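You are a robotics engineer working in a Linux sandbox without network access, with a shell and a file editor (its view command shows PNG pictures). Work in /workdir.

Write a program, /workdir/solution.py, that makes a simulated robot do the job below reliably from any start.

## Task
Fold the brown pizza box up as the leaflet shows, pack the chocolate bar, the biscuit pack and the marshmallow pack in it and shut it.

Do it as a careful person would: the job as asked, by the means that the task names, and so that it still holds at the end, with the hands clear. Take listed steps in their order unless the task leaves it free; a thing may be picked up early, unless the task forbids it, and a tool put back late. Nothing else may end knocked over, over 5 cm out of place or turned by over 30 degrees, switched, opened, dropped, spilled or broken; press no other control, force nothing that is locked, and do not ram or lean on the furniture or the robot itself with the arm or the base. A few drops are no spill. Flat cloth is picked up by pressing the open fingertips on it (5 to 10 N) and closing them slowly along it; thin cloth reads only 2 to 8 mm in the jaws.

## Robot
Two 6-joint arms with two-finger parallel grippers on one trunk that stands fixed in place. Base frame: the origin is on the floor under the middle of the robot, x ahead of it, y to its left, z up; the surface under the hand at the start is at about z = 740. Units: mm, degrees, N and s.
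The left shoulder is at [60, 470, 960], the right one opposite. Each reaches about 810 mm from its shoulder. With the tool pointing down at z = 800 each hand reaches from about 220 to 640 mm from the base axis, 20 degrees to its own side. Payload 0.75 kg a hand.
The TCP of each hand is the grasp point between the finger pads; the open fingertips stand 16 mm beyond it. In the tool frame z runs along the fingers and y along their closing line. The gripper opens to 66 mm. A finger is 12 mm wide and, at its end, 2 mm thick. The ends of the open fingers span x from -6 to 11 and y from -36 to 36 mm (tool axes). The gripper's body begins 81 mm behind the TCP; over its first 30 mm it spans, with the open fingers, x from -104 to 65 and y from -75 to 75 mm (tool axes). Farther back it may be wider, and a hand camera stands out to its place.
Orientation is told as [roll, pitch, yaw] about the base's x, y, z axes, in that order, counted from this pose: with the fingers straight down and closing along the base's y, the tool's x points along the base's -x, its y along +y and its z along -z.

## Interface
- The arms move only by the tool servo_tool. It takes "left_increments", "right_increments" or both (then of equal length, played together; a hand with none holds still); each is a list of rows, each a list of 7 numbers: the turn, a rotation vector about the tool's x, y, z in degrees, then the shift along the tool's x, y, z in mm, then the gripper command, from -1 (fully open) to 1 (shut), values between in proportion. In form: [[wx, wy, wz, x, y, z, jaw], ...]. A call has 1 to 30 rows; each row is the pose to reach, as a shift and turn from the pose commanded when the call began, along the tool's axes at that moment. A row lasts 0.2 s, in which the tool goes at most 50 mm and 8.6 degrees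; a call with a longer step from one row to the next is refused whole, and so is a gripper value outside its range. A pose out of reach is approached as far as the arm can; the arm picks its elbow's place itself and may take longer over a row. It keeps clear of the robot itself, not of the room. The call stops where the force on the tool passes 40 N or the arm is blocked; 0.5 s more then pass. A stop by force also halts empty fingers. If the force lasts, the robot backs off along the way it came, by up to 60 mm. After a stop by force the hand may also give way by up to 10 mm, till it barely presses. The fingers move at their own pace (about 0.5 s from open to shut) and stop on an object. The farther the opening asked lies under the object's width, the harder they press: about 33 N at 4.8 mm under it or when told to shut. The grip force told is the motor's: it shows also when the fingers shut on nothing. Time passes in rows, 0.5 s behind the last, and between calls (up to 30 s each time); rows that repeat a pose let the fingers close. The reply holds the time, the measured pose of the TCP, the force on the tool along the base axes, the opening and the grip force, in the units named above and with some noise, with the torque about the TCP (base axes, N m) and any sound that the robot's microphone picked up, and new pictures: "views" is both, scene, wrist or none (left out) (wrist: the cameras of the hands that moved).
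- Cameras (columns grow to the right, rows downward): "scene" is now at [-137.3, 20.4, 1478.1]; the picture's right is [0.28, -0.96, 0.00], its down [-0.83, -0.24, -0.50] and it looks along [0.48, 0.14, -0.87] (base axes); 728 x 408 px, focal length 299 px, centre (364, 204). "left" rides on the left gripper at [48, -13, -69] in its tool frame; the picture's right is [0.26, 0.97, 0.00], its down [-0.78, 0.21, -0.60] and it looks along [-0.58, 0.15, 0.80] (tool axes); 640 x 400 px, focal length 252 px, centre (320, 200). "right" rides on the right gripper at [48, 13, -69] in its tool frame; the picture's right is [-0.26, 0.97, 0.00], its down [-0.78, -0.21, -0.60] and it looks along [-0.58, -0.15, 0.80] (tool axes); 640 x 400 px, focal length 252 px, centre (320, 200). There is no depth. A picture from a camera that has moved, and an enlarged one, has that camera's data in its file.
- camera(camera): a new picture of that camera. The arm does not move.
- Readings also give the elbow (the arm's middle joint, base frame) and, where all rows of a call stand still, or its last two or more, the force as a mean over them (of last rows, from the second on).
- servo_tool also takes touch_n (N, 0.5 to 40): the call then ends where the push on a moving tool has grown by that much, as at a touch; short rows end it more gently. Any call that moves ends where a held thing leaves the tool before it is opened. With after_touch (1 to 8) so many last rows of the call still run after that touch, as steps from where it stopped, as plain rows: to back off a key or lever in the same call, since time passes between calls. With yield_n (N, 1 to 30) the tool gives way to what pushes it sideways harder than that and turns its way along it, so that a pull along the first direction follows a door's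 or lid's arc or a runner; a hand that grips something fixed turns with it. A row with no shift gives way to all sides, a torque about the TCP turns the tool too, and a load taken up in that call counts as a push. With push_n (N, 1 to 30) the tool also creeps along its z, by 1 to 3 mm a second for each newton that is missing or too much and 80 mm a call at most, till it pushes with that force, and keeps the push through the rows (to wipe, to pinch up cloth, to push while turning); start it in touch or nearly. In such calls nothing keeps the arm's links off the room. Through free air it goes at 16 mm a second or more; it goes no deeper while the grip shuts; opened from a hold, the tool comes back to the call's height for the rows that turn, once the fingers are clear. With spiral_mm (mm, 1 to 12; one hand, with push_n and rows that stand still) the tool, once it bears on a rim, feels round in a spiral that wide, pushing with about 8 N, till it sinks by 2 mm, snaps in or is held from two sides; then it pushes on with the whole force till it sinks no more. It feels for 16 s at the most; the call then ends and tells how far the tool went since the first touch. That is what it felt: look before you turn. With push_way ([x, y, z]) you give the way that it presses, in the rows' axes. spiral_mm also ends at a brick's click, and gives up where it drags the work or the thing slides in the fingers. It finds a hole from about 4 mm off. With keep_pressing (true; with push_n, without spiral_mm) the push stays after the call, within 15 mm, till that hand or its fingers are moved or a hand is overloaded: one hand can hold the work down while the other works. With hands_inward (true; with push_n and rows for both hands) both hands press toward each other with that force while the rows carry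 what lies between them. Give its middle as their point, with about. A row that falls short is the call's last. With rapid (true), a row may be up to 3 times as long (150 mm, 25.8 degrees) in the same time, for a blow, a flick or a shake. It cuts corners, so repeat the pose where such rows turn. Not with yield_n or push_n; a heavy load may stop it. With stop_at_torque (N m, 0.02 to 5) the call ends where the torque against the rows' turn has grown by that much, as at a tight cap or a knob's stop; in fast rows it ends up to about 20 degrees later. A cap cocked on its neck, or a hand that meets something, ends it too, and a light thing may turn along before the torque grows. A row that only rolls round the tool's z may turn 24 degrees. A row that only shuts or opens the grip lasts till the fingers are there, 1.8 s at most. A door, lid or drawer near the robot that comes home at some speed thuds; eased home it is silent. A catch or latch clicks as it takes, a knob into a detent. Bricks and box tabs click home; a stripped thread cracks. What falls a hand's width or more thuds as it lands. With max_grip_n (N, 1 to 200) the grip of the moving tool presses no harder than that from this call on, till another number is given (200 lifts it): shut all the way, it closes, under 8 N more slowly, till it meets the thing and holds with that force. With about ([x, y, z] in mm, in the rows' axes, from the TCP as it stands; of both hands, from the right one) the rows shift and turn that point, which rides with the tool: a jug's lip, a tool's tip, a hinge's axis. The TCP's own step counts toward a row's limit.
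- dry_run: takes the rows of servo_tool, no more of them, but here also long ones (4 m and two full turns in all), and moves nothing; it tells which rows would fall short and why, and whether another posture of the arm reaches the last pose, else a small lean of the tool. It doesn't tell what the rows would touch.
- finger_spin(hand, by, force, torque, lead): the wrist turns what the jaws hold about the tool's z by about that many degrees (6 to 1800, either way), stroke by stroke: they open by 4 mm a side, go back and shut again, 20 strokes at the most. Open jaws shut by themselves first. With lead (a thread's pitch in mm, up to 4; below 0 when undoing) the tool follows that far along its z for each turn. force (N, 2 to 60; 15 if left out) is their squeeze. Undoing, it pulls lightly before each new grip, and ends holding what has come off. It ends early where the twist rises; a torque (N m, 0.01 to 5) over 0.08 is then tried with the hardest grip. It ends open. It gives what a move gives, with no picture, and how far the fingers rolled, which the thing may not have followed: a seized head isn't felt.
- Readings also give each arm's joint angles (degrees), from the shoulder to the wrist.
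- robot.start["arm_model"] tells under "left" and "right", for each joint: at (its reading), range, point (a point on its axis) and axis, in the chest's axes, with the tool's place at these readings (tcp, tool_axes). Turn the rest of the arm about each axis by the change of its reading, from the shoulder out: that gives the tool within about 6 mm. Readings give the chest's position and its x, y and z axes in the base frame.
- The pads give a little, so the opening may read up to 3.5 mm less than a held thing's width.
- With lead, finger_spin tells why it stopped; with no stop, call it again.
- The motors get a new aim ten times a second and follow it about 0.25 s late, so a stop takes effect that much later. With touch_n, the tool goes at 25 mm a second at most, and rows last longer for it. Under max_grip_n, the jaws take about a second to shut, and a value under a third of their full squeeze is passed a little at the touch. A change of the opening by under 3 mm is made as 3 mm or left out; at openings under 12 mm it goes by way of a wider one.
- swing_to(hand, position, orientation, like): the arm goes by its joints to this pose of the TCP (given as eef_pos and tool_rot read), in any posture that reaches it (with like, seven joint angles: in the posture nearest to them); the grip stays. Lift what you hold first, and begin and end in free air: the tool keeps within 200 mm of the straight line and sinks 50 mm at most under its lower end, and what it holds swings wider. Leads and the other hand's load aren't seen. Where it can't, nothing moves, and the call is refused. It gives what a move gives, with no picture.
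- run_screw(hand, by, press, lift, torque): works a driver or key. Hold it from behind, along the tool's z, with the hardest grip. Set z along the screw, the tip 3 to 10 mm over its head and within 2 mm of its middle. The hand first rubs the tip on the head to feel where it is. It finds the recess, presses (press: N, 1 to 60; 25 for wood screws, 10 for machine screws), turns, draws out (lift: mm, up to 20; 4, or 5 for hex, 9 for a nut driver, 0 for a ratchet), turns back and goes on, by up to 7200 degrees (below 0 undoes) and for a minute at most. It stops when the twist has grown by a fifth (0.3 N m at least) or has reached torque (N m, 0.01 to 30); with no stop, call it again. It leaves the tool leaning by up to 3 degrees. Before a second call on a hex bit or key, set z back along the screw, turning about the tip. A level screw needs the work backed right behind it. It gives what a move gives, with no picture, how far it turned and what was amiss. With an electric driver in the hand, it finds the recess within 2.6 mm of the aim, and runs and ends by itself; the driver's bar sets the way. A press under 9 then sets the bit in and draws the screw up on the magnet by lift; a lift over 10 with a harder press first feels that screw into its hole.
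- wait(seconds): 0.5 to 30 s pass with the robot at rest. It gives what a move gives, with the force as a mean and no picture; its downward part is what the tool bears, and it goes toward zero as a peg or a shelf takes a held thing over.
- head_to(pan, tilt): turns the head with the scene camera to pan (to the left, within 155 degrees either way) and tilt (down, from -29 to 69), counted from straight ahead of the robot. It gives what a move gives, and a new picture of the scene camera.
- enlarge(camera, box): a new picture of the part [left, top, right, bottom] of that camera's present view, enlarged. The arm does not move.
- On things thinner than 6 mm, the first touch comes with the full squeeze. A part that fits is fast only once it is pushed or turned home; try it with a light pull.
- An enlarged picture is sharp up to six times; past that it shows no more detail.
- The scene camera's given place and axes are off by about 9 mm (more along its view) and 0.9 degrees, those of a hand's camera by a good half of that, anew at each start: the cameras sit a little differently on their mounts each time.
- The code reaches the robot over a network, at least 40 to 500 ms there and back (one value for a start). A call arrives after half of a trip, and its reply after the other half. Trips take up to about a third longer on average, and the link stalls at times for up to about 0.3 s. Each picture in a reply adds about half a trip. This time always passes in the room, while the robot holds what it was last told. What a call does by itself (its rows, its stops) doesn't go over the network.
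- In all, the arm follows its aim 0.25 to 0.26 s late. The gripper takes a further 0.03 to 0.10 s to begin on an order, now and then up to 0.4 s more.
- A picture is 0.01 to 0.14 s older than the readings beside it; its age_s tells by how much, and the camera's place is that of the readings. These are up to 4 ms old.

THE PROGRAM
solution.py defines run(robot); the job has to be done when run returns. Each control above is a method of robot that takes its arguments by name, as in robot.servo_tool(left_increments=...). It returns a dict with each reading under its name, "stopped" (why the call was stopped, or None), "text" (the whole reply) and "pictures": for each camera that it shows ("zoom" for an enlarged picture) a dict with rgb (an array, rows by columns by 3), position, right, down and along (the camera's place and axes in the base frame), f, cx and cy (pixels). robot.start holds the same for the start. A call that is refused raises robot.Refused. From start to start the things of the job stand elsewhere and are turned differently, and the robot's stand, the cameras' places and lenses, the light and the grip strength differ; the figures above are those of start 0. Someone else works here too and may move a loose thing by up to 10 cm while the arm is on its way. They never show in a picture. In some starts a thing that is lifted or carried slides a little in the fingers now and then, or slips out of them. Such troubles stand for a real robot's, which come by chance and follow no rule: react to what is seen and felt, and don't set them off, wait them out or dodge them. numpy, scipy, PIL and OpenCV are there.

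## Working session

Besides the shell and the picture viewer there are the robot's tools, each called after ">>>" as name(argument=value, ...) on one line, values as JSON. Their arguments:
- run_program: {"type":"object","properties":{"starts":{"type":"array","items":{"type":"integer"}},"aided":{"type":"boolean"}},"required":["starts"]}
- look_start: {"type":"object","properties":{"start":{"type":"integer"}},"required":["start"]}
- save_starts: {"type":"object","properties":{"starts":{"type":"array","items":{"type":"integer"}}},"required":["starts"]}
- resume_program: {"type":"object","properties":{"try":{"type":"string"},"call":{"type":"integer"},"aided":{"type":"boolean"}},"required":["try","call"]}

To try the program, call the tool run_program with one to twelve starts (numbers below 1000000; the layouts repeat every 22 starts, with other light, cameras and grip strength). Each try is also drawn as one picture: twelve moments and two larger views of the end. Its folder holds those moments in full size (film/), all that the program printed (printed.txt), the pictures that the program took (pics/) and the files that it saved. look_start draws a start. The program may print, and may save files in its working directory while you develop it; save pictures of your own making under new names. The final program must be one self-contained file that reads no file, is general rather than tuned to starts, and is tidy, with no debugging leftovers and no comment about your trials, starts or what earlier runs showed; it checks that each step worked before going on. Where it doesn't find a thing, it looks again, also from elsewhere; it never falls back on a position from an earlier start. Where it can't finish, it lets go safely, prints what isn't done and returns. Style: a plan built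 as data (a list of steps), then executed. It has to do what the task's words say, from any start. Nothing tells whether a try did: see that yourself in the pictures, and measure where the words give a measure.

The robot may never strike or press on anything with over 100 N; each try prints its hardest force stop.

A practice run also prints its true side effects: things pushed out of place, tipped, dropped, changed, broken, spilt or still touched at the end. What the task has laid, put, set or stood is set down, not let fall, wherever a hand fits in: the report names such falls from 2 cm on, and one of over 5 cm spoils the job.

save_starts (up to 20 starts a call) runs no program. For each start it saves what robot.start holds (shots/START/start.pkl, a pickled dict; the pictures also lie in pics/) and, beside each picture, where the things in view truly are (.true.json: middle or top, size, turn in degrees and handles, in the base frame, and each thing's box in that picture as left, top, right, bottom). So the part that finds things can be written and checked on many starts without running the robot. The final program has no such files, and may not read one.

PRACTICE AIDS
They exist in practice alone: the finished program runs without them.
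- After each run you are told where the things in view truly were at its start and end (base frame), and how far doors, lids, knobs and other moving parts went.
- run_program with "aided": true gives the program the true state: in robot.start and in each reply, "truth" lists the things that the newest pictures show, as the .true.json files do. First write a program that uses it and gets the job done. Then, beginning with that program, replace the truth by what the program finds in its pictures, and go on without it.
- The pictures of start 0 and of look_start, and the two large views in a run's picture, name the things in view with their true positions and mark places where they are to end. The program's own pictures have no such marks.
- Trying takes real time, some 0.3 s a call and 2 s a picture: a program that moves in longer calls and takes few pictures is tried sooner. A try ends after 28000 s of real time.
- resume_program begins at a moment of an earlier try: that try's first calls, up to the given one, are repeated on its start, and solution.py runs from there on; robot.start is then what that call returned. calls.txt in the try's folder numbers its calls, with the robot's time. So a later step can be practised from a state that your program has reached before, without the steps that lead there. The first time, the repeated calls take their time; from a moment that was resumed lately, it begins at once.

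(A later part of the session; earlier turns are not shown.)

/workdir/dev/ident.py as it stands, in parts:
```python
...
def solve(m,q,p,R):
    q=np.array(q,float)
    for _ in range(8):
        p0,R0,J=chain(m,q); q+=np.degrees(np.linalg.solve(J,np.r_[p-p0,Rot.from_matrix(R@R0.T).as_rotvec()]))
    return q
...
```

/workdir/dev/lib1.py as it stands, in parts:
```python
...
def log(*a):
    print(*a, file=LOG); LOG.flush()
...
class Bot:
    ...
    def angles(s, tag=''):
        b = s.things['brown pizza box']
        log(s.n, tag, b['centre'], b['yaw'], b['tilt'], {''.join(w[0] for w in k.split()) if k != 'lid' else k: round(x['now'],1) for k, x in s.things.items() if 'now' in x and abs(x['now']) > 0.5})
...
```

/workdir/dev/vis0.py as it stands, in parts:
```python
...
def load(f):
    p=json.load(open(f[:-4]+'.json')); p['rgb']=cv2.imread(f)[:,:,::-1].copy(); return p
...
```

```bash
cd /workdir; python3 - <<'E'
import pickle,numpy as np
s=pickle.load(open('shots/4/start.pkl','rb'))
print([k for k in s])
for j in s['arm_model']['right']['joints'] if 'joints' in s['arm_model']['right'] else s['arm_model']['right']: print(j)
print({k:v for k,v in s['arm_model']['right'].items() if k!='joints'})
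import json
for n in range(22):
    d={x['name']:x for x in json.load(open(f'shots/{n}/pics/000_scene.true.json'))['things']}
    b=d['brown pizza box']; s=pickle.load(open(f'shots/{n}/start.pkl','rb'))
    print(n,b['centre'][:2],b['yaw']%360,[ (int(d[k]['centre'][0]),int(d[k]['centre'][1]),int(d[k]['yaw'])) for k in ('chocolate bar','biscuit pack','marshmallow pack') if k in d],np.int32(s['left_eef_pos']),np.int32(s['right_eef_pos']))
E
cat runs/025_start3/log.txt | cut -c1-170 | head -60
```

```text
['stopped', 'text', 'time_s', 'left_eef_pos', 'left_tool_rot', 'left_contact_force', 'left_wrist_torque', 'left_grip_width', 'left_grasp_force', 'left_joint angles', 'left_elbow', 'right_eef_pos', 'right_tool_rot', 'right_contact_force', 'right_wrist_torque', 'right_grip_width', 'right_grasp_force', 'right_joint angles', 'right_elbow', 'chest position', 'chest axes', 'head pan, tilt', 'pictures', 'arm_model']
at
range
point
axis
slides
tcp
tool_axes
{'at': [64.16, 36.63, 0.0, 57.53, 0.08, 86.89, 63.88], 'range': [[-175.0, 175.0], [-104.0, 70.0], [0.0, 0.0], [2.0, 178.0], [-175.0, 175.0], [-105.0, 126.0], [-175.0, 175.0]], 'point': [[60.0, -470.0, -48.1], [60.0, -470.0, 0.0], [60.0, -470.0, 0.0], [158.8, -265.9, 205.2], [245.8, -86.4, 190.7], [289.2, 3.4, 183.5], [288.3, 1.7, 78.7]], 'axis': [[0.0, 0.0, 1.0], [-0.9, 0.4358, 0.0], [0.0, 0.0, 0.0], [-0.9, 0.4358, 0.0], [0.4347, 0.8977, -0.0725], [-0.9, 0.4359, 0.0014], [-0.0093, -0.0159, -0.9998]], 'slides': [False, False, False, False, False, False, False], 'tcp': [287.5, 0.2, -16.2], 'tool_axes': [[-1.0, -0.0039, 0.0086], [-0.0041, 0.9999, -0.0159], [-0.0085, -0.0159, -0.9998]]}
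0 [374.0, -32.0] 157.0 [(315, 269, -56), (423, 298, -69), (528, 350, 77)] [ 392  362 1012] [ 287  -29 1057]
1 [362.0, -20.0] 183.0 [(323, 336, 59), (520, 216, 3), (592, 326, 46)] [ 450  366 1004] [ 288   -5 1049]
2 [416.0, -28.0] 167.0 [(250, 296, -74), (335, 285, -102), (497, 266, -69)] [ 424  422 1016] [287  -2 943]
3 [472.0, -42.0] 180.0 [(362, 315, -61), (511, 312, -92), (621, 256, 51)] [ 344  300 1019] [ 342  -82 1009]
4 [418.0, -15.0] 182.0 [(315, 324, -45), (441, 355, 83), (556, 320, 75)] [ 329  304 1052] [287   0 944]
5 [372.0, -40.0] 157.0 [(275, 259, -108), (449, 408, -81), (431, 251, 173)] [ 372  365 1025] [349 -41 989]
6 [389.0, -4.0] 165.0 [(344, 293, 112), (452, 337, -85), (551, 293, 95)] [ 449  368 1011] [ 288   -9 1052]
7 [466.0, -68.0] 181.0 [(562, 355, 2), (369, 295, -180), (568, 227, -14)] [372 326 982] [349 -38 984]
8 [353.0, -161.0] 155.0 [(606, 248, -171), (466, 71, -35), (650, 111, -110)] [ 320  148 1038] [ 328 -127 1024]
9 [386.0, -4.0] 172.0 [(321, 344, -156), (450, 285, -88), (565, 338, 79)] [328 335 985] [352 -10 970]
10 [385.0, -90.0] 203.0 [(308, 230, -3), (371, 362, -153), (451, 258, -4)] [ 395  291 1001] [ 287  -27 1058]
11 [438.0, -28.0] 166.0 [(262, 233, -74), (394, 261, -110), (570, 267, 161)] [ 394  351 1013] [ 352  -22 1018]
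12 [370.0, -39.0] 187.0 [(311, 282, -68), (531, 270, 97), (622, 261, -104)] [ 407  401 1033] [350 -24 970]
13 [470.0, -28.0] 198.0 [(381, 236, -177), (485, 260, -92), (606, 256, -36)] [422 338 983] [352 -18 995]
14 [388.0, -53.0] 184.0 [(351, 333, -100), (461, 275, -115), (577, 292, 71)] [360 313 983] [280 -59 944]
15 [450.0, -85.0] 195.0 [(369, 263, 92), (543, 279, -107), (685, 267, 78)] [ 443  276 1011] [279 -70 944]
16 [392.0, -30.0] 186.0 [(338, 309, -86), (448, 266, -82), (586, 280, 36)] [ 369  295 1042] [ 288   -7 1072]
17 [379.0, -68.0] 191.0 [(324, 289, -55), (474, 273, -113), (650, 206, 102)] [ 423  337 1042] [ 345  -67 1015]
18 [403.0, -93.0] 165.0 [(339, 286, -125), (578, 252, 89), (480, 368, 14)] [428 384 996] [351 -25 987]
19 [412.0, -27.0] 146.0 [(323, 265, 82), (432, 344, -48), (599, 239, 146)] [ 346  234 1046] [ 284  -43 1047]
20 [461.0, 6.0] 160.0 [(343, 273, -79), (470, 279, -135), (623, 298, -165)] [ 341  351 1069] [348 -49 974]
21 [443.0, -88.0] 201.0 [(395, 243, 85), (465, 300, -87), (670, 276, 84)] [332 300 998] [ 287  -28 1067]
press out [148.8  61.3   1. ] in [83.1 61.4  3.6] F [ 2.7  2.1 22.1] T [15. 57. -8.] w 65.7 g 0.1 rs 0.0
feel out [141.8  61.4   1.3] in [83.  61.5  3.7] F [ 5.1  6.4 19.1] T [ -9.  57. -14.] w 58.9 g 6.7 rs 0.0
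reopen out [147.5  60.5   0.8] in [81.6 60.6  3.9] F [-4.1 -4.2  8.8] T [14. 28.  1.] w 65.9 g 0.2 rs 0.0
('close', 10, 7) out [142.   61.1   1.1] in [83.5 61.2  3.5] F [ 6.3  6.  19.4] T [-5. 62. -8.] w 58.5 g 8.6 rs 0.3
wait out [141.8  61.    1.1] in [83.5 61.1  3.5] F [ 5.5  4.5 18.7] T [-3. 64. -6.] w 58.4 g 7.9 rs 0.3
-2 out [141.2  61.3   5.5] in [83.  61.5  3.3] F [ 7.3  8.  20.6] T [  5.  73. -13.] w 58.2 g 9.4 rs 5.6
-6 out [136.   61.7   8.7] in [83.  61.9  3.1] F [ 4.7  6.4 18.8] T [-1. 58. -4.] w 53.3 g 0.1 rs 0.4
open out [146.2  60.8  10.2] in [80.7 61.   3.4] F [-5.  -5.   7.6] T [ 9. 16.  1.] w 65.9 g 0.1 rs 0.4
press out [148.2  59.7   0.5] in [82.5 59.4  3.6] F [-0.2 -1.5 20.5] T [ 22.  55. -10.] w 65.7 g 0.0 rs 0.4
feel out [142.9  59.8   1.1] in [82.7 59.5  3.7] F [ 4.5  4.4 17. ] T [-7. 66. -2.] w 60.3 g 7.2 rs 0.7
reopen out [147.4  59.9   0.7] in [81.6 59.4  3.8] F [-5.  -6.3  5.9] T [ 2. 17.  1.] w 65.9 g 0.0 rs 0.7
('close', 15, 7) out [142.8  60.5   1.2] in [84.6 60.   3.6] F [ 5.7  6.2 19.1] T [ 0. 66. -2.] w 58.2 g 11.7 rs 1.3
wait out [142.8  60.4   1.3] in [84.6 59.9  3.5] F [ 6.1  5.5 18.8] T [-5. 69.  2.] w 58.2 g 12.1 rs 1.3
-2 out [142.4  60.8   5.5] in [84.4 60.4  3.5] F [ 6.6  6.7 19.1] T [ 3. 74.  0.] w 58.1 g 11.5 rs 6.4
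-6 out [141.8  61.    9.3] in [84.2 60.8  3.2] F [ 8.   7.3 20.3] T [ 1. 78. -3.] w 58.0 g 10.7 rs 11.1
-9 out [141.   61.3  11.9] in [84.  61.1  3. ] F [ 7.9  7.6 19.4] T [ 6. 84. -4.] w 57.7 g 10.6 rs 14.4
-12 out [139.8  61.1  14.5] in [83.7 61.1  2.5] F [ 7.2  6.7 17.7] T [10. 78. -3.] w 57.4 g 9.9 rs 18.1
-15 out [134.7  61.2  15.7] in [84.4 61.2  2.3] F [ 5.   4.5 16.1] T [ 2. 41. -5.] w 52.1 g 0.1 rs 3.6
-18 out [133.1  61.6  18.2] in [84.5 61.7  2.2] F [ 7.1  6.7 17.4] T [ -6.  41. -18.] w 51.2 g 0.1 rs 3.6
-24 out [130.2  61.6  22.8] in [83.7 61.7  1.8] F [ 6.4  6.4 16.5] T [ 3. 24. -1.] w 51.0 g 0.1 rs 3.6
-30 out [127.7  61.3  26.9] in [84.1 61.6  1.4] F [ 8.2  8.9 18.5] T [ -7.  26. -12.] w 50.5 g 0.0 rs 3.6
-37 out [124.1  61.3  31.3] in [83.9 61.5  0.9] F [10.5  8.8 17.5] T [-1. 23. -2.] w 50.4 g 0.0 rs 3.6
open out [133.7  60.4  40. ] in [81.5 60.1  1.3] F [-7.3 -5.8  7.9] T [0. 1. 3.] w 65.0 g 0.0 rs 3.6
press out [148.   60.8   0.5] in [82.3 61.2  3.7] F [-2.5 -1.6 18.4] T [16. 45. -8.] w 65.8 g 0.0 rs 3.6
feel out [143.   61.1   0.9] in [82.3 61.5  3.7] F [ 1.6  0.1 16.7] T [ 11.  28. -10.] w 60.8 g 9.5 rs 3.6
reopen out [147.1  60.7   0.5] in [81.3 60.9  3.8] F [-6.7 -4.9  6.3] T [13. 24.  5.] w 65.9 g 0.1 rs 3.7
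('close', 200, 2) out [143.8  61.1   1. ] in [83.5 61.3  3.8] F [ 5.7  5.  17.9] T [-6. 63. -3.] w 60.3 g 3.0 rs 3.9
wait out [143.7  61.    1. ] in [83.5 61.2  3.8] F [ 4.9  4.5 18.7] T [-5. 60. -4.] w 60.3 g 2.9 rs 4.0
-2 out [143.2  61.8   5.4] in [83.2 62.1  3.3] F [ 5.7  6.1 17.6] T [ 0. 77.  1.] w 60.1 g 2.2 rs 9.7
-6 out [142.5  62.1   9.2] in [83.  62.6  3.1] F [ 5.9  6.9 17.6] T [ 2. 76. -4.] w 59.9 g 1.5 rs 14.2
-9 out [141.7  62.2  12.1] in [82.8 62.7  3.2] F [ 5.8  5.2 17.1] T [  5.  78. -10.] w 59.6 g 2.3 rs 16.6
-12 out [139.4  62.7  14.7] in [82.7 63.2  2.7] F [ 3.   3.9 15. ] T [ 8. 28. -4.] w 58.0 g 0.1 rs 4.1
-15 out [137.7  62.6  17.3] in [82.3 63.2  2.5] F [ 6.7  6.6 18.1] T [ -7.  53. -11.] w 57.3 g 0.2 rs 4.1
-18 out [136.6  62.8  20. ] in [82.4 63.4  2.3] F [ 6.7  7.8 18.2] T [ -8.  47. -10.] w 57.1 g 0.1 rs 4.1
-24 out [134.  63.  25.] in [82.3 63.7  1.9] F [ 7.2  7.7 17.8] T [-5. 41. -9.] w 56.7 g 0.1 rs 4.1
-30 out [131.   62.9  29.8] in [82.4 63.7  1.5] F [ 8.8  8.3 18.8] T [ -3.  35. -13.] w 56.3 g 0.0 rs 4.1
-37 out [127.3  62.6  34.5] in [82.3 63.5  1. ] F [ 9.2  7.9 16.9] T [ -1.  25. -11.] w 56.1 g 0.1 rs 4.1
open out [133.1  62.3  39.7] in [81.4 62.9  1.4] F [-5.7 -3.2  9. ] T [ 9. -0.  3.] w 64.4 g 0.0 rs 4.1
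press out [147.8  60.1   0.5] in [82.1 59.7  3.8] F [-0.5 -0.6 19.5] T [17. 51. -5.] w 65.8 g 0.1 rs 4.1
feel out [142.7  60.3   1. ] in [81.9 60.   3.8] F [ 5.9  5.2 19.9] T [ 0. 70. -6.] w 60.8 g 10.3 rs 4.6
reopen out [146.9  60.1   0.7] in [81.1 59.5  3.8] F [-4.8 -6.2  7.6] T [10. 19. -1.] w 65.9 g 0.2 rs 4.8
('close', 200, 3) out [143.2  60.5   1.2] in [83.5 60.   3.7] F [ 6.2  6.3 17.6] T [-9. 60. -1.] w 59.8 g 5.1 rs 5.1
wait out [143.   60.5   1.2] in [83.5 60.   3.7] F [ 6.1  5.1 19.3] T [-4. 70. -1.] w 59.6 g 3.8 rs 5.1
-2 out [142.7  60.8   5.2] in [83.2 60.4  3.4] F [ 5.3  5.1 17.9] T [-3. 76.  4.] w 59.6 g 4.2 rs 10.2
-6 out [141.9  61.2   9.3] in [82.8 60.9  3.3] F [ 5.6  4.9 19.4] T [ 7. 79. -5.] w 59.4 g 2.9 rs 15.1
-9 out [141.1  61.2  12.3] in [82.7 61.1  3.1] F [ 5.6  5.6 16.8] T [ 0. 76. -4.] w 59.1 g 2.8 rs 18.8
-12 out [140.3  61.7  14.7] in [82.7 61.7  2.5] F [ 6.4  6.2 16.8] T [ 2. 77. -9.] w 58.9 g 1.6 rs 21.7
-15 out [139.   61.5  17.6] in [82.3 61.7  2.5] F [ 7.5  6.7 17.5] T [ 5. 78. -9.] w 58.7 g 2.0 rs 24.8
-18 out [138.1  61.5  20.4] in [82.5 61.7  2.2] F [ 6.8  6.8 16.9] T [-10.  71. -18.] w 58.5 g 1.4 rs 27.6
-24 out [133.4  62.1  24.6] in [82.4 62.2  1.8] F [ 7.2  6.4 17.5] T [ -5.  37. -15.] w 55.9 g 0.1 rs 10.1
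-30 out [130.2  62.   29.5] in [82.4 62.3  1.6] F [ 8.4  6.8 16.7] T [ 2. 32. -7.] w 55.4 g 0.0 rs 10.1
-37 out [126.3  61.5  33.8] in [82.1 61.8  0.7] F [ 9.3  7.3 17.6] T [-2. 30. -2.] w 55.2 g 0.2 rs 10.1
open out [132.6  61.4  39.7] in [81.1 61.5  1.1] F [-5.  -4.   8.9] T [ 6. -4.  3.] w 64.3 g 0.0 rs 10.1
back out [147.8  60.    4. ] in [81.9 59.   3.9] F [-5.9 -5.8  7.1] T [ 7. 18.  4.] w 65.9 g 0.1 rs 10.1
(56, 0) out [143.   60.7   3.6] in [85.6 59.9  3.3] F [ 9.1  6.5 20.4] T [-7. 53. -6.] w 57.4 g 3.4 rs 10.4
(50, -3) out [141.9  60.5   6.7] in [85.2 59.9  3.3] F [10.   8.  20.4] T [ 5. 56. -6.] w 56.8 g 15.7 rs 14.0
(44, -9) out [136.   59.1  10.9] in [87.3 58.4  2.7] F [10.9  9.6 20.5] T [  2.  54. -11.] w 49.3 g 14.0 rs 19.7
(38, -15) out [130.9  57.1  15.4] in [86.4 56.5  3.1] F [10.4  7.5 20.3] T [ 1. 55. -8.] w 46.1 g 19.7 rs 25.7
(30, -18) out [127.5  56.   17.5] in [83.9 55.4  3.1] F [12.3  8.4 22.6] T [ 12.  57. -16.] w 45.9 g 19.3 rs 28.5
(22, -18) out [123.5  53.8  17.5] in [80.3 53.2  3.1] F [12.9  7.3 23.9] T [ 12.  53. -19.] w 45.6 g 23.8 rs 28.7
```

```bash
cd /workdir; mkdir -p src; cat > src/a_head.py <<'E'
"""Folds a pizza box from its flat blank, packs three packs in it and shuts it.

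Lengths are in mm, angles in degrees, forces in N. The box frame has its origin on the table under the
middle of the box's floor, Y toward the lid, X toward the box's right side and Z up.
"""
import cv2
import numpy as np
from scipy.spatial.transform import Rotation

TABLE = 740.
HANDS = ('left', 'right')
X, Y, Z = np.eye(3)


class Failed(Exception):
    """A step could not be done."""


def unit(v):
    return np.asarray(v, float) / np.linalg.norm(v)


def turn(vector):
    """The rotation matrix of a rotation vector."""
    return cv2.Rodrigues(np.radians(np.asarray(vector, float)))[0]


def turn_of(R):
    return np.degrees(Rotation.from_matrix(R).as_rotvec())


def frame(z, y):
    """Tool axes with the fingers along z, closing as nearly along y as that allows."""
    z = unit(z)
    y = unit(y - z * (y @ z))
    return np.c_[np.cross(y, z), y, z]


def wrap(angle):
    return (angle + 180) % 360 - 180


E
cat > src/b_arm.py <<'E'
# ---------------------------------------------------------------------------------------------- arms

SHOULDER = {'left': np.array([60., 470, 960]), 'right': np.array([60., -470, 960])}
UPPER_ARM, FOREARM, HAND = 305.9, 300., 199.8
DOWN = np.diag([-1., 1, -1])
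FLANGE = np.array([[0., 0, 1], [0, 1, 0], [-1, 0, 0]])
STIFFNESS = np.array([3.2, 7., 4.6, 1.1, 1.9, .6])      # N m per degree
PLAY = np.array([.13, .71, .37, .12, .16, .15])         # how far friction keeps each joint behind its aim
TIP_X, TIP_Z = 3.7, 16.5                                # middle of a fingertip's edge in the tool frame


def joints_of(hand, p, R):
    """Joint angles of the elbow-up posture."""
    W = p - HAND * R[:, 2] - SHOULDER[hand]
    D = min(np.linalg.norm(W), UPPER_ARM + FOREARM - 1)
    rise = np.arctan2(W[2], np.hypot(*W[:2])) + np.arccos((UPPER_ARM ** 2 + D * D - FOREARM ** 2) / (2 * UPPER_ARM * D))
    bend = np.arccos((D * D - UPPER_ARM ** 2 - FOREARM ** 2) / (2 * UPPER_ARM * FOREARM))
    q = np.degrees([np.arctan2(W[1], W[0]), -rise, bend])
    Q = (turn(Z * q[0]) @ turn(Y * (q[1] + q[2]))).T @ R @ FLANGE.T
    wrist = [np.arctan2(Q[1, 0], -Q[2, 0]), np.arccos(np.clip(Q[0, 0], -1, 1)), np.arctan2(Q[0, 1], Q[0, 2])]
    return np.r_[q, np.degrees(wrist)]


def chain(hand, q):
    """The tool's place and axes, and a point and the axis of each joint."""
    p, R, points, axes = SHOULDER[hand], np.eye(3), [], []
    for angle, axis, length in zip(q, (Z, Y, Y, X, Y, X), (0, UPPER_ARM, FOREARM, 0, 0, HAND)):
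        R = R @ turn(axis * angle)
        points.append(p)
        axes.append(R @ axis)
        p = p + length * R[:, 0]
    return p, R @ FLANGE, np.array(points), np.array(axes)


def read_pose(reply, hand):
    return (np.array(reply[hand + '_eef_pos'], float),
            Rotation.from_euler('xyz', reply[hand + '_tool_rot'], degrees=True).as_matrix() @ DOWN)


E
cat > src/c_card.py <<'E'
# ------------------------------------------------------------------------------------------ the blank

def mirror(points, sx=1, sy=1):
    return [(x * sx, y * sy) for x, y in points]


def across(*points):
    return list(points) + mirror(points[::-1], -1)


CARD = 3.
EAR = [(94.5, 93.2), (141.1, 93.2), (141.1, 132), (131.3, 152.4), (94.5, 152.4)]
WING = [(87.3, 151.5), (103.5, 161), (118.5, 177), (127, 192), (130.5, 207), (130.5, 306.5), (87.3, 323)]
TAB = [(34, -201), (67.5, -201), (66.5, -206), (35, -206)]
# Each panel: the panel it hangs on, a point of its crease, the way it lies from there, its flat outlines.
PANELS = {
    'floor': (None, (0, 0), (0, 1), [across((93, -96.6), (93, 96.7))]),
    'front': ('floor', (0, -96.6), (0, -1), [across((93.5, -96.6), (93.5, -147.7))]),
    'rim': ('front', (0, -147.7), (0, -1), [across((89.5, -147.7), (89.5, -154.2))]),
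    'inner': ('rim', (0, -154.2), (0, -1), [across((89.4, -154.2), (86.8, -202.3)), TAB, mirror(TAB, -1)]),
    'back': ('floor', (0, 96.7), (0, 1), [across((92.5, 96.7), (92.5, 147.5))]),
    'lid': ('back', (0, 147.5), (0, 1), [across((87.3, 147.5), (87.3, 331))]),
    'flap': ('lid', (0, 331), (0, 1), [across((83.2, 331), (71, 372.7))])}
for _sign, _side in ((1, 'right'), (-1, 'left')):
    PANELS[_side + ' side'] = ('floor', (91.5 * _sign, 0), (_sign, 0),
                               [mirror([(91.5, -93.2), (143, -93.2), (143, 93.2), (91.5, 93.2)], _sign)])
    PANELS[_side + ' front ear'] = (_side + ' side', (0, -93.2), (0, -1), [mirror(EAR, _sign, -1)])
    PANELS[_side + ' back ear'] = (_side + ' side', (0, 93.2), (0, 1), [mirror(EAR, _sign)])
    PANELS[_side + ' wing'] = ('lid', (87.3 * _sign, 0), (_sign, 0), [mirror(WING, _sign)])
NAMES = list(PANELS)
OUTLINES = [(i, np.array(points, float)) for i, name in enumerate(NAMES) for points in PANELS[name][3]]


def panel_frames(angles):
    """For each panel, the rotation and shift from the flat blank to the box frame (angles: one a panel)."""
    R, t = np.tile(np.eye(3), (len(NAMES), 1, 1)), np.zeros((len(NAMES), 3))
    for i, name in enumerate(NAMES[1:], 1):
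        parent, crease, way, _ = PANELS[name]
        k, crease = NAMES.index(parent), np.array([*crease, CARD / 2])
        fold = turn(np.array([way[1], -way[0], 0]) * angles[i])
        R[i], t[i] = R[k] @ fold, R[k] @ (crease - fold @ crease) + t[k]
    return R, t


def edge_samples(step=5.):
    """Points on the edges of both faces of each panel: their panels, flat places and edge directions."""
    rows = []
    for i, points in OUTLINES:
        for a, b in zip(points, np.roll(points, -1, 0)):
            count = max(1, int(np.linalg.norm(b - a) / step))
            rows += [[i, *(a + (k + .5) / count * (b - a)), z, *unit(b - a), 0] for k in range(count) for z in (0, CARD)]
    rows = np.array(rows)
    return rows[:, 0].astype(int), rows[:, 1:4], rows[:, 4:]


EDGE_PANEL, EDGE_POINT, EDGE_WAY = edge_samples()


def place(frames, panels, points):
    return np.einsum('nij,nj->ni', frames[0][panels], points) + frames[1][panels]


def finger_samples():
    """Points on the outline of the open fingertips (tool frame), edge directions and points inside."""
    rows = []
    for s in (-1, 1):
        near, far = np.array([8.8, 33.3 * s, 17.]), np.array([-1.5, 33.3 * s, 17.])
        for start, way, spots in ((near, far - near, np.linspace(.2, .8, 6)),
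                                  (far, np.array([-.14, 0, -1]), np.linspace(2, 10, 5)),
                                  (near, np.array([.2, .46 * s, -1]), np.linspace(2, 14, 7))):
            rows += [[start + u * way, unit(way), (near + far) / 2 - 10 * Z] for u in spots]
    return np.array(rows).transpose(1, 0, 2)


FINGER_POINT, FINGER_WAY, FINGER_INSIDE = finger_samples()


E
cat > src/d_eye.py <<'E'
# --------------------------------------------------------------------------------------------- seeing

class View:
    """A picture with its camera's data and, for a hand camera, the readings of that hand."""

    def __init__(self, camera, picture, reply):
        self.camera, self.rgb = camera, np.asarray(picture['rgb'])
        self.size = np.array(self.rgb.shape[1::-1])
        self.f, self.centre = picture['f'], np.array([picture['cx'], picture['cy']]) - .5
        self.p = np.array(picture['position'], float)
        self.C = Rotation.from_matrix(np.c_[picture['right'], picture['down'], picture['along']]).as_matrix()
        self.open = False
        if camera in HANDS:
            p, R = read_pose(reply, camera)
            self.q, self.p, self.C = joints_of(camera, p, R), R.T @ (self.p - p), R.T @ self.C
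            self.open = reply[camera + '_grip_width'] > 65.3
        self.smooth = cv2.GaussianBlur(self.rgb.astype(np.float32), (0, 0), .8) + 6
        red, self.green, blue = cv2.split(self.smooth)
        self.redness, self.blueness = np.log(red / self.green), np.log(blue / self.green)
        # About +1 on card, -1 on the table and 0 on the dark arms.
        self.tone = np.clip((self.redness + .03) / .15, -1, 1) * np.clip((self.green - 40) / 20, 0, 1)

    def project(self, pose, points):
        d = (points - pose[0]) @ pose[1]
        return self.centre + self.f * d[..., :2] / np.maximum(d[..., 2:], 1)

    def normals(self, pose, points, ways):
        uv = self.project(pose, points)
        n = (self.project(pose, points + .2 * ways) - uv)[:, ::-1] * [1, -1]
        return uv, n / (np.linalg.norm(n, axis=1)[:, None] + 1e-9)

    @staticmethod
    def sample(image, uv):
        uv = np.float32(uv)
        return cv2.remap(image, uv[..., 0], uv[..., 1], cv2.INTER_LINEAR)

    def profiles(self, image, uv, n, steps):
        line = uv[:, None] + n[:, None] * steps[:, None]
        return np.mean([self.sample(image, line + o * n[:, None, ::-1] * [1, -1]) for o in (-1.5, 0, 1.5)], 0)

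    def silhouette(self, pose, frames):
        """The blank as this camera should see it, drawn at twice the picture's size."""
        mask = np.zeros(2 * self.size[::-1], np.uint8)
        for i, points in OUTLINES:
            Q = np.vstack([np.c_[points, np.full(len(points), z)] for z in (0, CARD)]) @ frames[0][i].T + frames[1][i]
            depth = (Q - pose[0]) @ pose[1][:, 2] - 20
            a, b = np.nonzero((depth[:, None] > 0) & (depth <= 0))
            Q = np.vstack([Q[depth > 0], Q[a] + (Q[b] - Q[a]) * (depth[a] / (depth[a] - depth[b]))[:, None]])
            if len(Q) > 2:
                cv2.fillConvexPoly(mask, cv2.convexHull(np.int32(self.project(pose, Q) * 8 + 2)), 1, shift=2)
        return mask

    def card_edges(self, pose, frames, reach):
        """Matches the outline of the blank with steps from card to table: samples, normals, places found."""
        mask, points = self.silhouette(pose, frames), place(frames, EDGE_PANEL, EDGE_POINT)
        uv, n = self.normals(pose, points, place(frames, EDGE_PANEL, EDGE_POINT + EDGE_WAY) - points)

        def covered(d):
            at = np.clip(np.round((uv + n * d) * 2 + .5), 0, 2 * self.size - 1).astype(int)
            return mask[at[:, 1], at[:, 0]] > 0
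        n *= np.where(covered(3), -1, 1)[:, None]
        seen = np.nonzero(((points - pose[0]) @ pose[1][:, 2] > 30) & (uv > 6).all(1) & (uv < self.size - 7).all(1)
                          & covered(-2) & ~(covered(1) | covered(3) | covered(5)))[0]
        uv, n = uv[seen], n[seen]
        if not len(seen):
            return seen, n, uv
        steps = np.arange(-reach - 4, reach + 4.1, .5)
        tone = self.profiles(self.tone, uv, n, steps)
        total, k, rows = np.cumsum(tone, 1), np.arange(8, len(steps) - 8), np.arange(len(seen))
        score = np.minimum(total[:, k - 1] - total[:, k - 8], total[:, k] - total[:, k + 7]) / 7
        score *= (tone[:, k] > 0) & (tone[:, k + 1] <= 0)
        best = np.argmax((score > .2) * (1.5 - abs(steps[k]) / reach + .3 * score), 1)
        a, b, found = tone[rows, k[best]], tone[rows, k[best] + 1], score[rows, best] > .2
        shift = steps[k[best]] + .5 * a / np.maximum(a - b, 1e-6) - .45
        return seen[found], n[found], (uv + n * shift[:, None])[found]

    def finger_normals(self, mount):
        uv, n = self.normals(mount, FINGER_POINT, FINGER_WAY)
        return uv, n * np.sign(((uv - self.project(mount, FINGER_INSIDE)) * n).sum(1))[:, None]

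    def finger_edges(self, mount, reach=4):
        uv, n = self.finger_normals(mount)
        steps = np.arange(-reach - 1, reach + 1.1, .25)
        light = self.profiles(self.green, uv, n, steps)
        rise = light[:, 8:] - light[:, :-8]
        weight = np.maximum(rise - .6 * rise.max(1)[:, None], 0)
        shift = (weight * steps[4:-4]).sum(1) / (weight.sum(1) + 1e-9)
        found = np.nonzero(rise.max(1) > 25)[0]
        return found, n[found], (uv + n * shift[:, None])[found]

    def find_fingers(self):
        """The shift of the camera on its mount at which the open fingertips are where the picture has them."""
        n = self.finger_normals((self.p, self.C))[1]
        grid = np.stack(np.meshgrid(*[np.arange(-r, r + .1) for r in (12, 11, 18)]), -1).reshape(-1, 1, 3)
        uv = self.project((self.p, self.C), FINGER_POINT - grid)
        light = np.log(self.green)
        contrast = np.clip(self.sample(light, uv + 2.5 * n) - self.sample(light, uv - 2.5 * n), -.6, .6)
        return grid[contrast.mean(1).argmax(), 0]


class Eye:
    """One running estimate, with its covariance, of all that the pictures tell.

    It holds the scene camera's error, each arm's joint offsets and camera mount, the pose of the box
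    and the angle of each crease.
    """
    ERROR = {'scene': np.arange(0, 6), 'left': np.arange(6, 18), 'right': np.arange(18, 30)}
    BOX, ANGLES = np.arange(30, 33), np.arange(33, 33 + len(NAMES))

    def __init__(self):
        arm = [1.2, .7, .7, 2, 2, 2, 4, 4, 7, .4, .4, .4]
        spread = np.array([6, 6, 12, .7, .7, .7] + 2 * arm + [.01] * (3 + len(NAMES)))
        self.x, self.P = np.zeros(len(spread)), np.diag(spread ** 2)
        self.mounted = set()

    def offsets(self, hand):
        return self.x[self.ERROR[hand][:6]]

    def box(self, x=None):
        cx, cy, yaw = (self.x if x is None else x)[self.BOX]
        return np.array([cx, cy, TABLE]), turn(Z * yaw)

    def index(self, name):
        return self.ANGLES[NAMES.index(name)]

    def angle(self, name):
        return self.x[self.index(name)]

    def doubt(self, name):
        return self.P[self.index(name), self.index(name)] ** .5

    def expect(self, name, angle, spread):
        self.forget([self.index(name)], [angle], [spread])

    def forget(self, indices, values, spreads):
        self.x[indices], self.P[indices], self.P[:, indices] = values, 0, 0
        self.P[indices, indices] = np.square(spreads)

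    def loosen(self, shift, yaw):
        """Allows for the box having moved."""
        self.P[self.BOX, self.BOX] += np.square([shift, shift, yaw])

    def mount(self, view, x):
        e = x[self.ERROR[view.camera]]
        return view.p + e[6:9], turn(e[9:]) @ view.C

    def camera(self, view, x=None):
        """Where the camera of a view truly is, in the base frame."""
        x = self.x if x is None else x
        e = x[self.ERROR[view.camera]]
        if view.camera == 'scene':
            return view.p + view.C @ e[:3], view.C @ turn(e[3:])
        (p, R), (pm, C) = chain(view.camera, view.q + e[:6])[:2], self.mount(view, x)
        return p + R @ pm, R @ C

    def scene(self, view, x):
        """The camera in the box frame and the panels' frames; x ends with this picture's own small error."""
        (p, C), (origin, B) = self.camera(view, x), self.box(x)
        return (B.T @ (p + x[-6:-3] - origin), B.T @ turn(x[-3:]) @ C), panel_frames(x[self.ANGLES])

    def update(self, view, reaches=(14, 8, 4, 3), slack=1.):
        """Fits the estimate to a picture; gives the panel of each edge sample that matches."""
        if view.open and view.camera not in self.mounted:
            self.forget(self.ERROR[view.camera][6:9], view.find_fingers(), [2, 2, 3])
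            self.mounted.add(view.camera)
        own = slack * np.array([.3] * 3 + [.1] * 3) * (1 if view.camera in HANDS else .1)
        prior = np.r_[self.x, np.zeros(6)]
        known = np.diag(np.r_[self.x * 0, own ** -2])
        known[:-6, :-6] = np.linalg.inv(self.P)
        x, free = prior.copy(), np.r_[self.ERROR[view.camera], self.BOX, self.ANGLES[1:], -6:0]
        for reach in reaches:
            seen, normal, goal = view.card_edges(*self.scene(view, x), reach)
            tips = view.finger_edges(self.mount(view, x)) if view.open else None

            def misses(x):
                pose, frames = self.scene(view, x)
                miss = ((view.project(pose, place(frames, EDGE_PANEL[seen], EDGE_POINT[seen])) - goal) * normal).sum(1)
                if tips:
                    uv = view.project(self.mount(view, x), FINGER_POINT[tips[0]])
                    miss = np.r_[miss, ((uv - tips[2]) * tips[1]).sum(1)]
                return miss
            start, first = x, misses(x)
            J = np.zeros((len(first), len(x)))
            for i in free:
                J[:, i] = (misses(x + .01 * np.eye(len(x))[i]) - first) / .01
            for scale in np.geomspace(reach / 2, max(reach / 6, .7), 5):
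                miss = first + J @ (x - start)
                weight = (1 + (miss / scale) ** 2) ** -2 / (3 * scale) ** 2
                A = known + J.T @ (J * weight[:, None])
                x = x - np.linalg.solve(A, J.T @ (weight * miss) + known @ (x - prior))
        self.x, self.P = x[:-6], np.linalg.inv(A)[:-6, :-6]
        self.last = view, x, goal, miss[:len(seen)]  # DEV
        return EDGE_PANEL[seen][abs(miss[:len(seen)]) < 1.5]

    def table_map(self, view, image, height=0., cell=4.):
        """A picture laid on the table: rows along the base's x from 100, columns along y from -600."""
        x, y = np.meshgrid(np.arange(100, 900, cell), np.arange(-600, 600, cell), indexing='ij')
        return view.sample(image, view.project(self.camera(view), np.dstack([x, y, x * 0 + TABLE + height])))

    def find_blank(self, view):
        """Seeks the flat blank all over the table; gives how well it fits, up to 1."""
        card = (view.redness > 0) & (view.redness < .33) & (view.blueness < -.1) & (view.blueness > -.55)
        seen = self.table_map(view, np.float32(np.where(card, view.tone, np.minimum(view.tone, 0))), CARD)
        best = (-np.inf,)
        for yaw in range(0, 360, 3):
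            shape = np.zeros((201, 201), np.uint8)
            for _, points in OUTLINES:
                cv2.fillConvexPoly(shape, np.int32(np.round(points @ turn(Z * yaw)[:2, :2].T / 4 + 100))[:, ::-1], 1)
            kernel = np.float32(2. * shape - cv2.dilate(shape, np.ones((9, 9))))
            score = cv2.filter2D(seen, -1, kernel, borderType=cv2.BORDER_CONSTANT) / abs(kernel).sum()
            row, column = np.unravel_index(score.argmax(), score.shape)
            best = max(best, (score.max(), 100 + 4 * row, -600 + 4 * column, yaw))
        self.forget(self.BOX, best[1:], [20, 20, 4])
        return best[0]


E
cat > dev/t1.py <<'E'
import sys,pickle,json,time
for f in ('a_head','b_arm','c_card','d_eye'): exec(open(f'/workdir/src/{f}.py').read())
np.set_printoptions(precision=1, suppress=True, linewidth=220)
rng=np.random.default_rng(0)
q=np.array([30,-50,70,20,60,-100.]); print(joints_of('right',*chain('right',q)[:2]))
for n in range(22):
    s=pickle.load(open(f'shots/{n}/start.pkl','rb')); b=[x for x in json.load(open(f'shots/{n}/pics/000_scene.true.json'))['things'] if x['name']=='brown pizza box'][0]
    e=Eye(); v=View('scene',s['pictures']['scene'],s); t=time.time(); sc=e.find_blank(v); m=e.update(v,(8,4,3))
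    print(n,round(sc,2),e.x[e.BOX]-[*b['centre'][:2],b['yaw']%360],len(m),round(time.time()-t,1),end=' | ' if n%3<2 else '\n')
print()
for run in ('026_start4','026_start16'):
    D=pickle.load(open(f'runs/{run}/cal.pkl','rb'))['data']; e=Eye(); v=View('scene',D[0]['pic'],None); e.find_blank(v); e.update(v,(20,10,4,3)); print(e.x[e.BOX],D[0]['truth']['brown pizza box'])
    for d in D[1:]:
        h=d['h']; r={h+'_eef_pos':d['p'],h+'_tool_rot':Rotation.from_matrix(d['R']@DOWN).as_euler('xyz',degrees=True),h+'_grip_width':d['w']}
        v=View(h,d['pic'],r); p0=chain(h,v.q+e.offsets(h))[0]-e.box()[0]; m=e.update(v,(36,24,14,8,4,3)); print(len(m),(chain(h,v.q+e.offsets(h))[0]-e.box()[0]-p0).round().astype(int),end=' ')
    print('\n',e.x[:33])
E
python3 dev/t1.py
```

```text
[  30.  -50.   70.   20.   60. -100.]
0 0.69 [10.4  7.1  0.2] 416 0.5 | 1 0.85 [ 5.7 14.9  0.5] 488 0.5 | 2 0.56 [31.1 13.9  0.7] 464 0.6
3 0.74 [-1.9 -9.2  0.2] 502 0.5 | 4 0.83 [-16.4  -0.    0.6] 502 0.5 | 5 0.8 [  3.6 -17.8   0.6] 431 0.5
6 0.87 [-10.7  -2.7   0.3] 436 0.5 | 7 0.9 [-3.6 -6.6 -0.2] 582 0.5 | 8 0.75 [-2.9 14.1  0.4] 413 0.5
9 0.85 [-1.1  7.8  0.4] 560 0.5 | 10 0.84 [ 3.7  5.9 -0.2] 576 0.5 | 11 0.93 [ 15.2 -12.5  -1. ] 552 0.5
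12 0.89 [ 0.6 16.7  1.6] 447 0.5 | 13 0.55 [ 9.3 -0.1 -0.3] 491 0.5 | 14 0.83 [ 0.5 -4.1  0. ] 510 0.5
15 0.69 [1.2 8.1 0.2] 424 0.5 | 16 0.9 [-7.1  0.9 -0.3] 513 0.5 | 17 0.9 [-17.   -2.3  -0.8] 548 0.5
18 0.9 [-7.9 -5.5 -0.6] 516 0.6 | 19 0.78 [-21.    5.3   0.8] 398 0.5 | 20 0.65 [10.9  1.7  0.1] 534 0.5
21 0.87 [-18.1  -1.7  -0.1] 475 0.5 | 
[418.4  -7.8 182.5] {'name': 'brown pizza box', 'centre': [418.0, -15.0, 741.0], 'size': [183.0, 193.0, 3.0], 'yaw': -178.0, 'tilt': 0, 'foot_top_z': [740.0, 743.0]}
60 [3 5 0] 68 [1 2 3] 84 [-1  0  0] 111 [0 1 0] 86 [0 0 0] 77 [0 0 0] 68 [0 0 0] 23 [0 0 0] 77 [0 0 0] 120 [0 0 0] 47 [0 0 0] 34 [0 0 0] 123 [0 0 0] 105 [0 0 0] 26 [0 0 0] 80 [0 0 0] 167 [ -7 -11   5] 188 [ 1  2 -2] 81 [0 0 0] 111 [0 0 0] 111 [0 0 0] 191 [0 0 0] 192 [0 0 0] 75 [0 0 0] 117 [0 0 0] 48 [0 0 0] 80 [0 0 0] 87 [0 0 0] 165 [0 0 0] 129 [0 0 0] 116 [0 0 0] 62 [0 0 0] 
 [  3.6   3.8  18.7   1.    0.1   0.7  -1.5  -0.1   0.2   2.9  -2.3   0.7   0.3  -0.3 -11.6   0.4   0.2   0.1  -0.6  -0.1  -0.1   0.6   0.5  -2.4  -7.    0.7   5.7   0.1  -0.5  -0.2 419.7 -17.3 182. ]
[393.2 -24.6 185.4] {'name': 'brown pizza box', 'centre': [392.0, -30.0, 741.0], 'size': [183.0, 193.0, 3.0], 'yaw': -174.0, 'tilt': 0, 'foot_top_z': [740.0, 743.0]}
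106 [ 3 -8  2] 58 [0 1 0] 49 [0 0 0] 49 [0 1 0] 119 [-1  0  0] 98 [0 1 0] 57 [0 0 0] 46 [0 0 0] 118 [0 1 0] 83 [0 0 0] 78 [0 0 0] 55 [0 0 0] 79 [0 0 0] 88 [0 0 0] 130 [0 0 0] 77 [0 0 0] 168 [-7 -7  1] 178 [-1 -1  1] 66 [0 0 0] 110 [0 0 0] 137 [0 0 0] 164 [0 0 0] 46 [0 0 0] 64 [0 0 0] 102 [0 0 0] 59 [0 0 0] 67 [0 0 0] 73 [0 0 0] 162 [0 0 0] 139 [0 0 0] 28 [0 0 0] 60 [0 0 0] 
 [  4.5   5.5  -0.7   0.2  -0.2   0.7  -1.6   0.1  -0.3   2.4  -0.2   0.9  -3.4   1.5  -7.4   0.    0.6   0.2  -0.5  -0.4   0.6  -0.8   2.5  -1.2   0.6  -7.2  -6.9  -0.4  -0.3  -0.3 386.5 -32.5 185.1]
```

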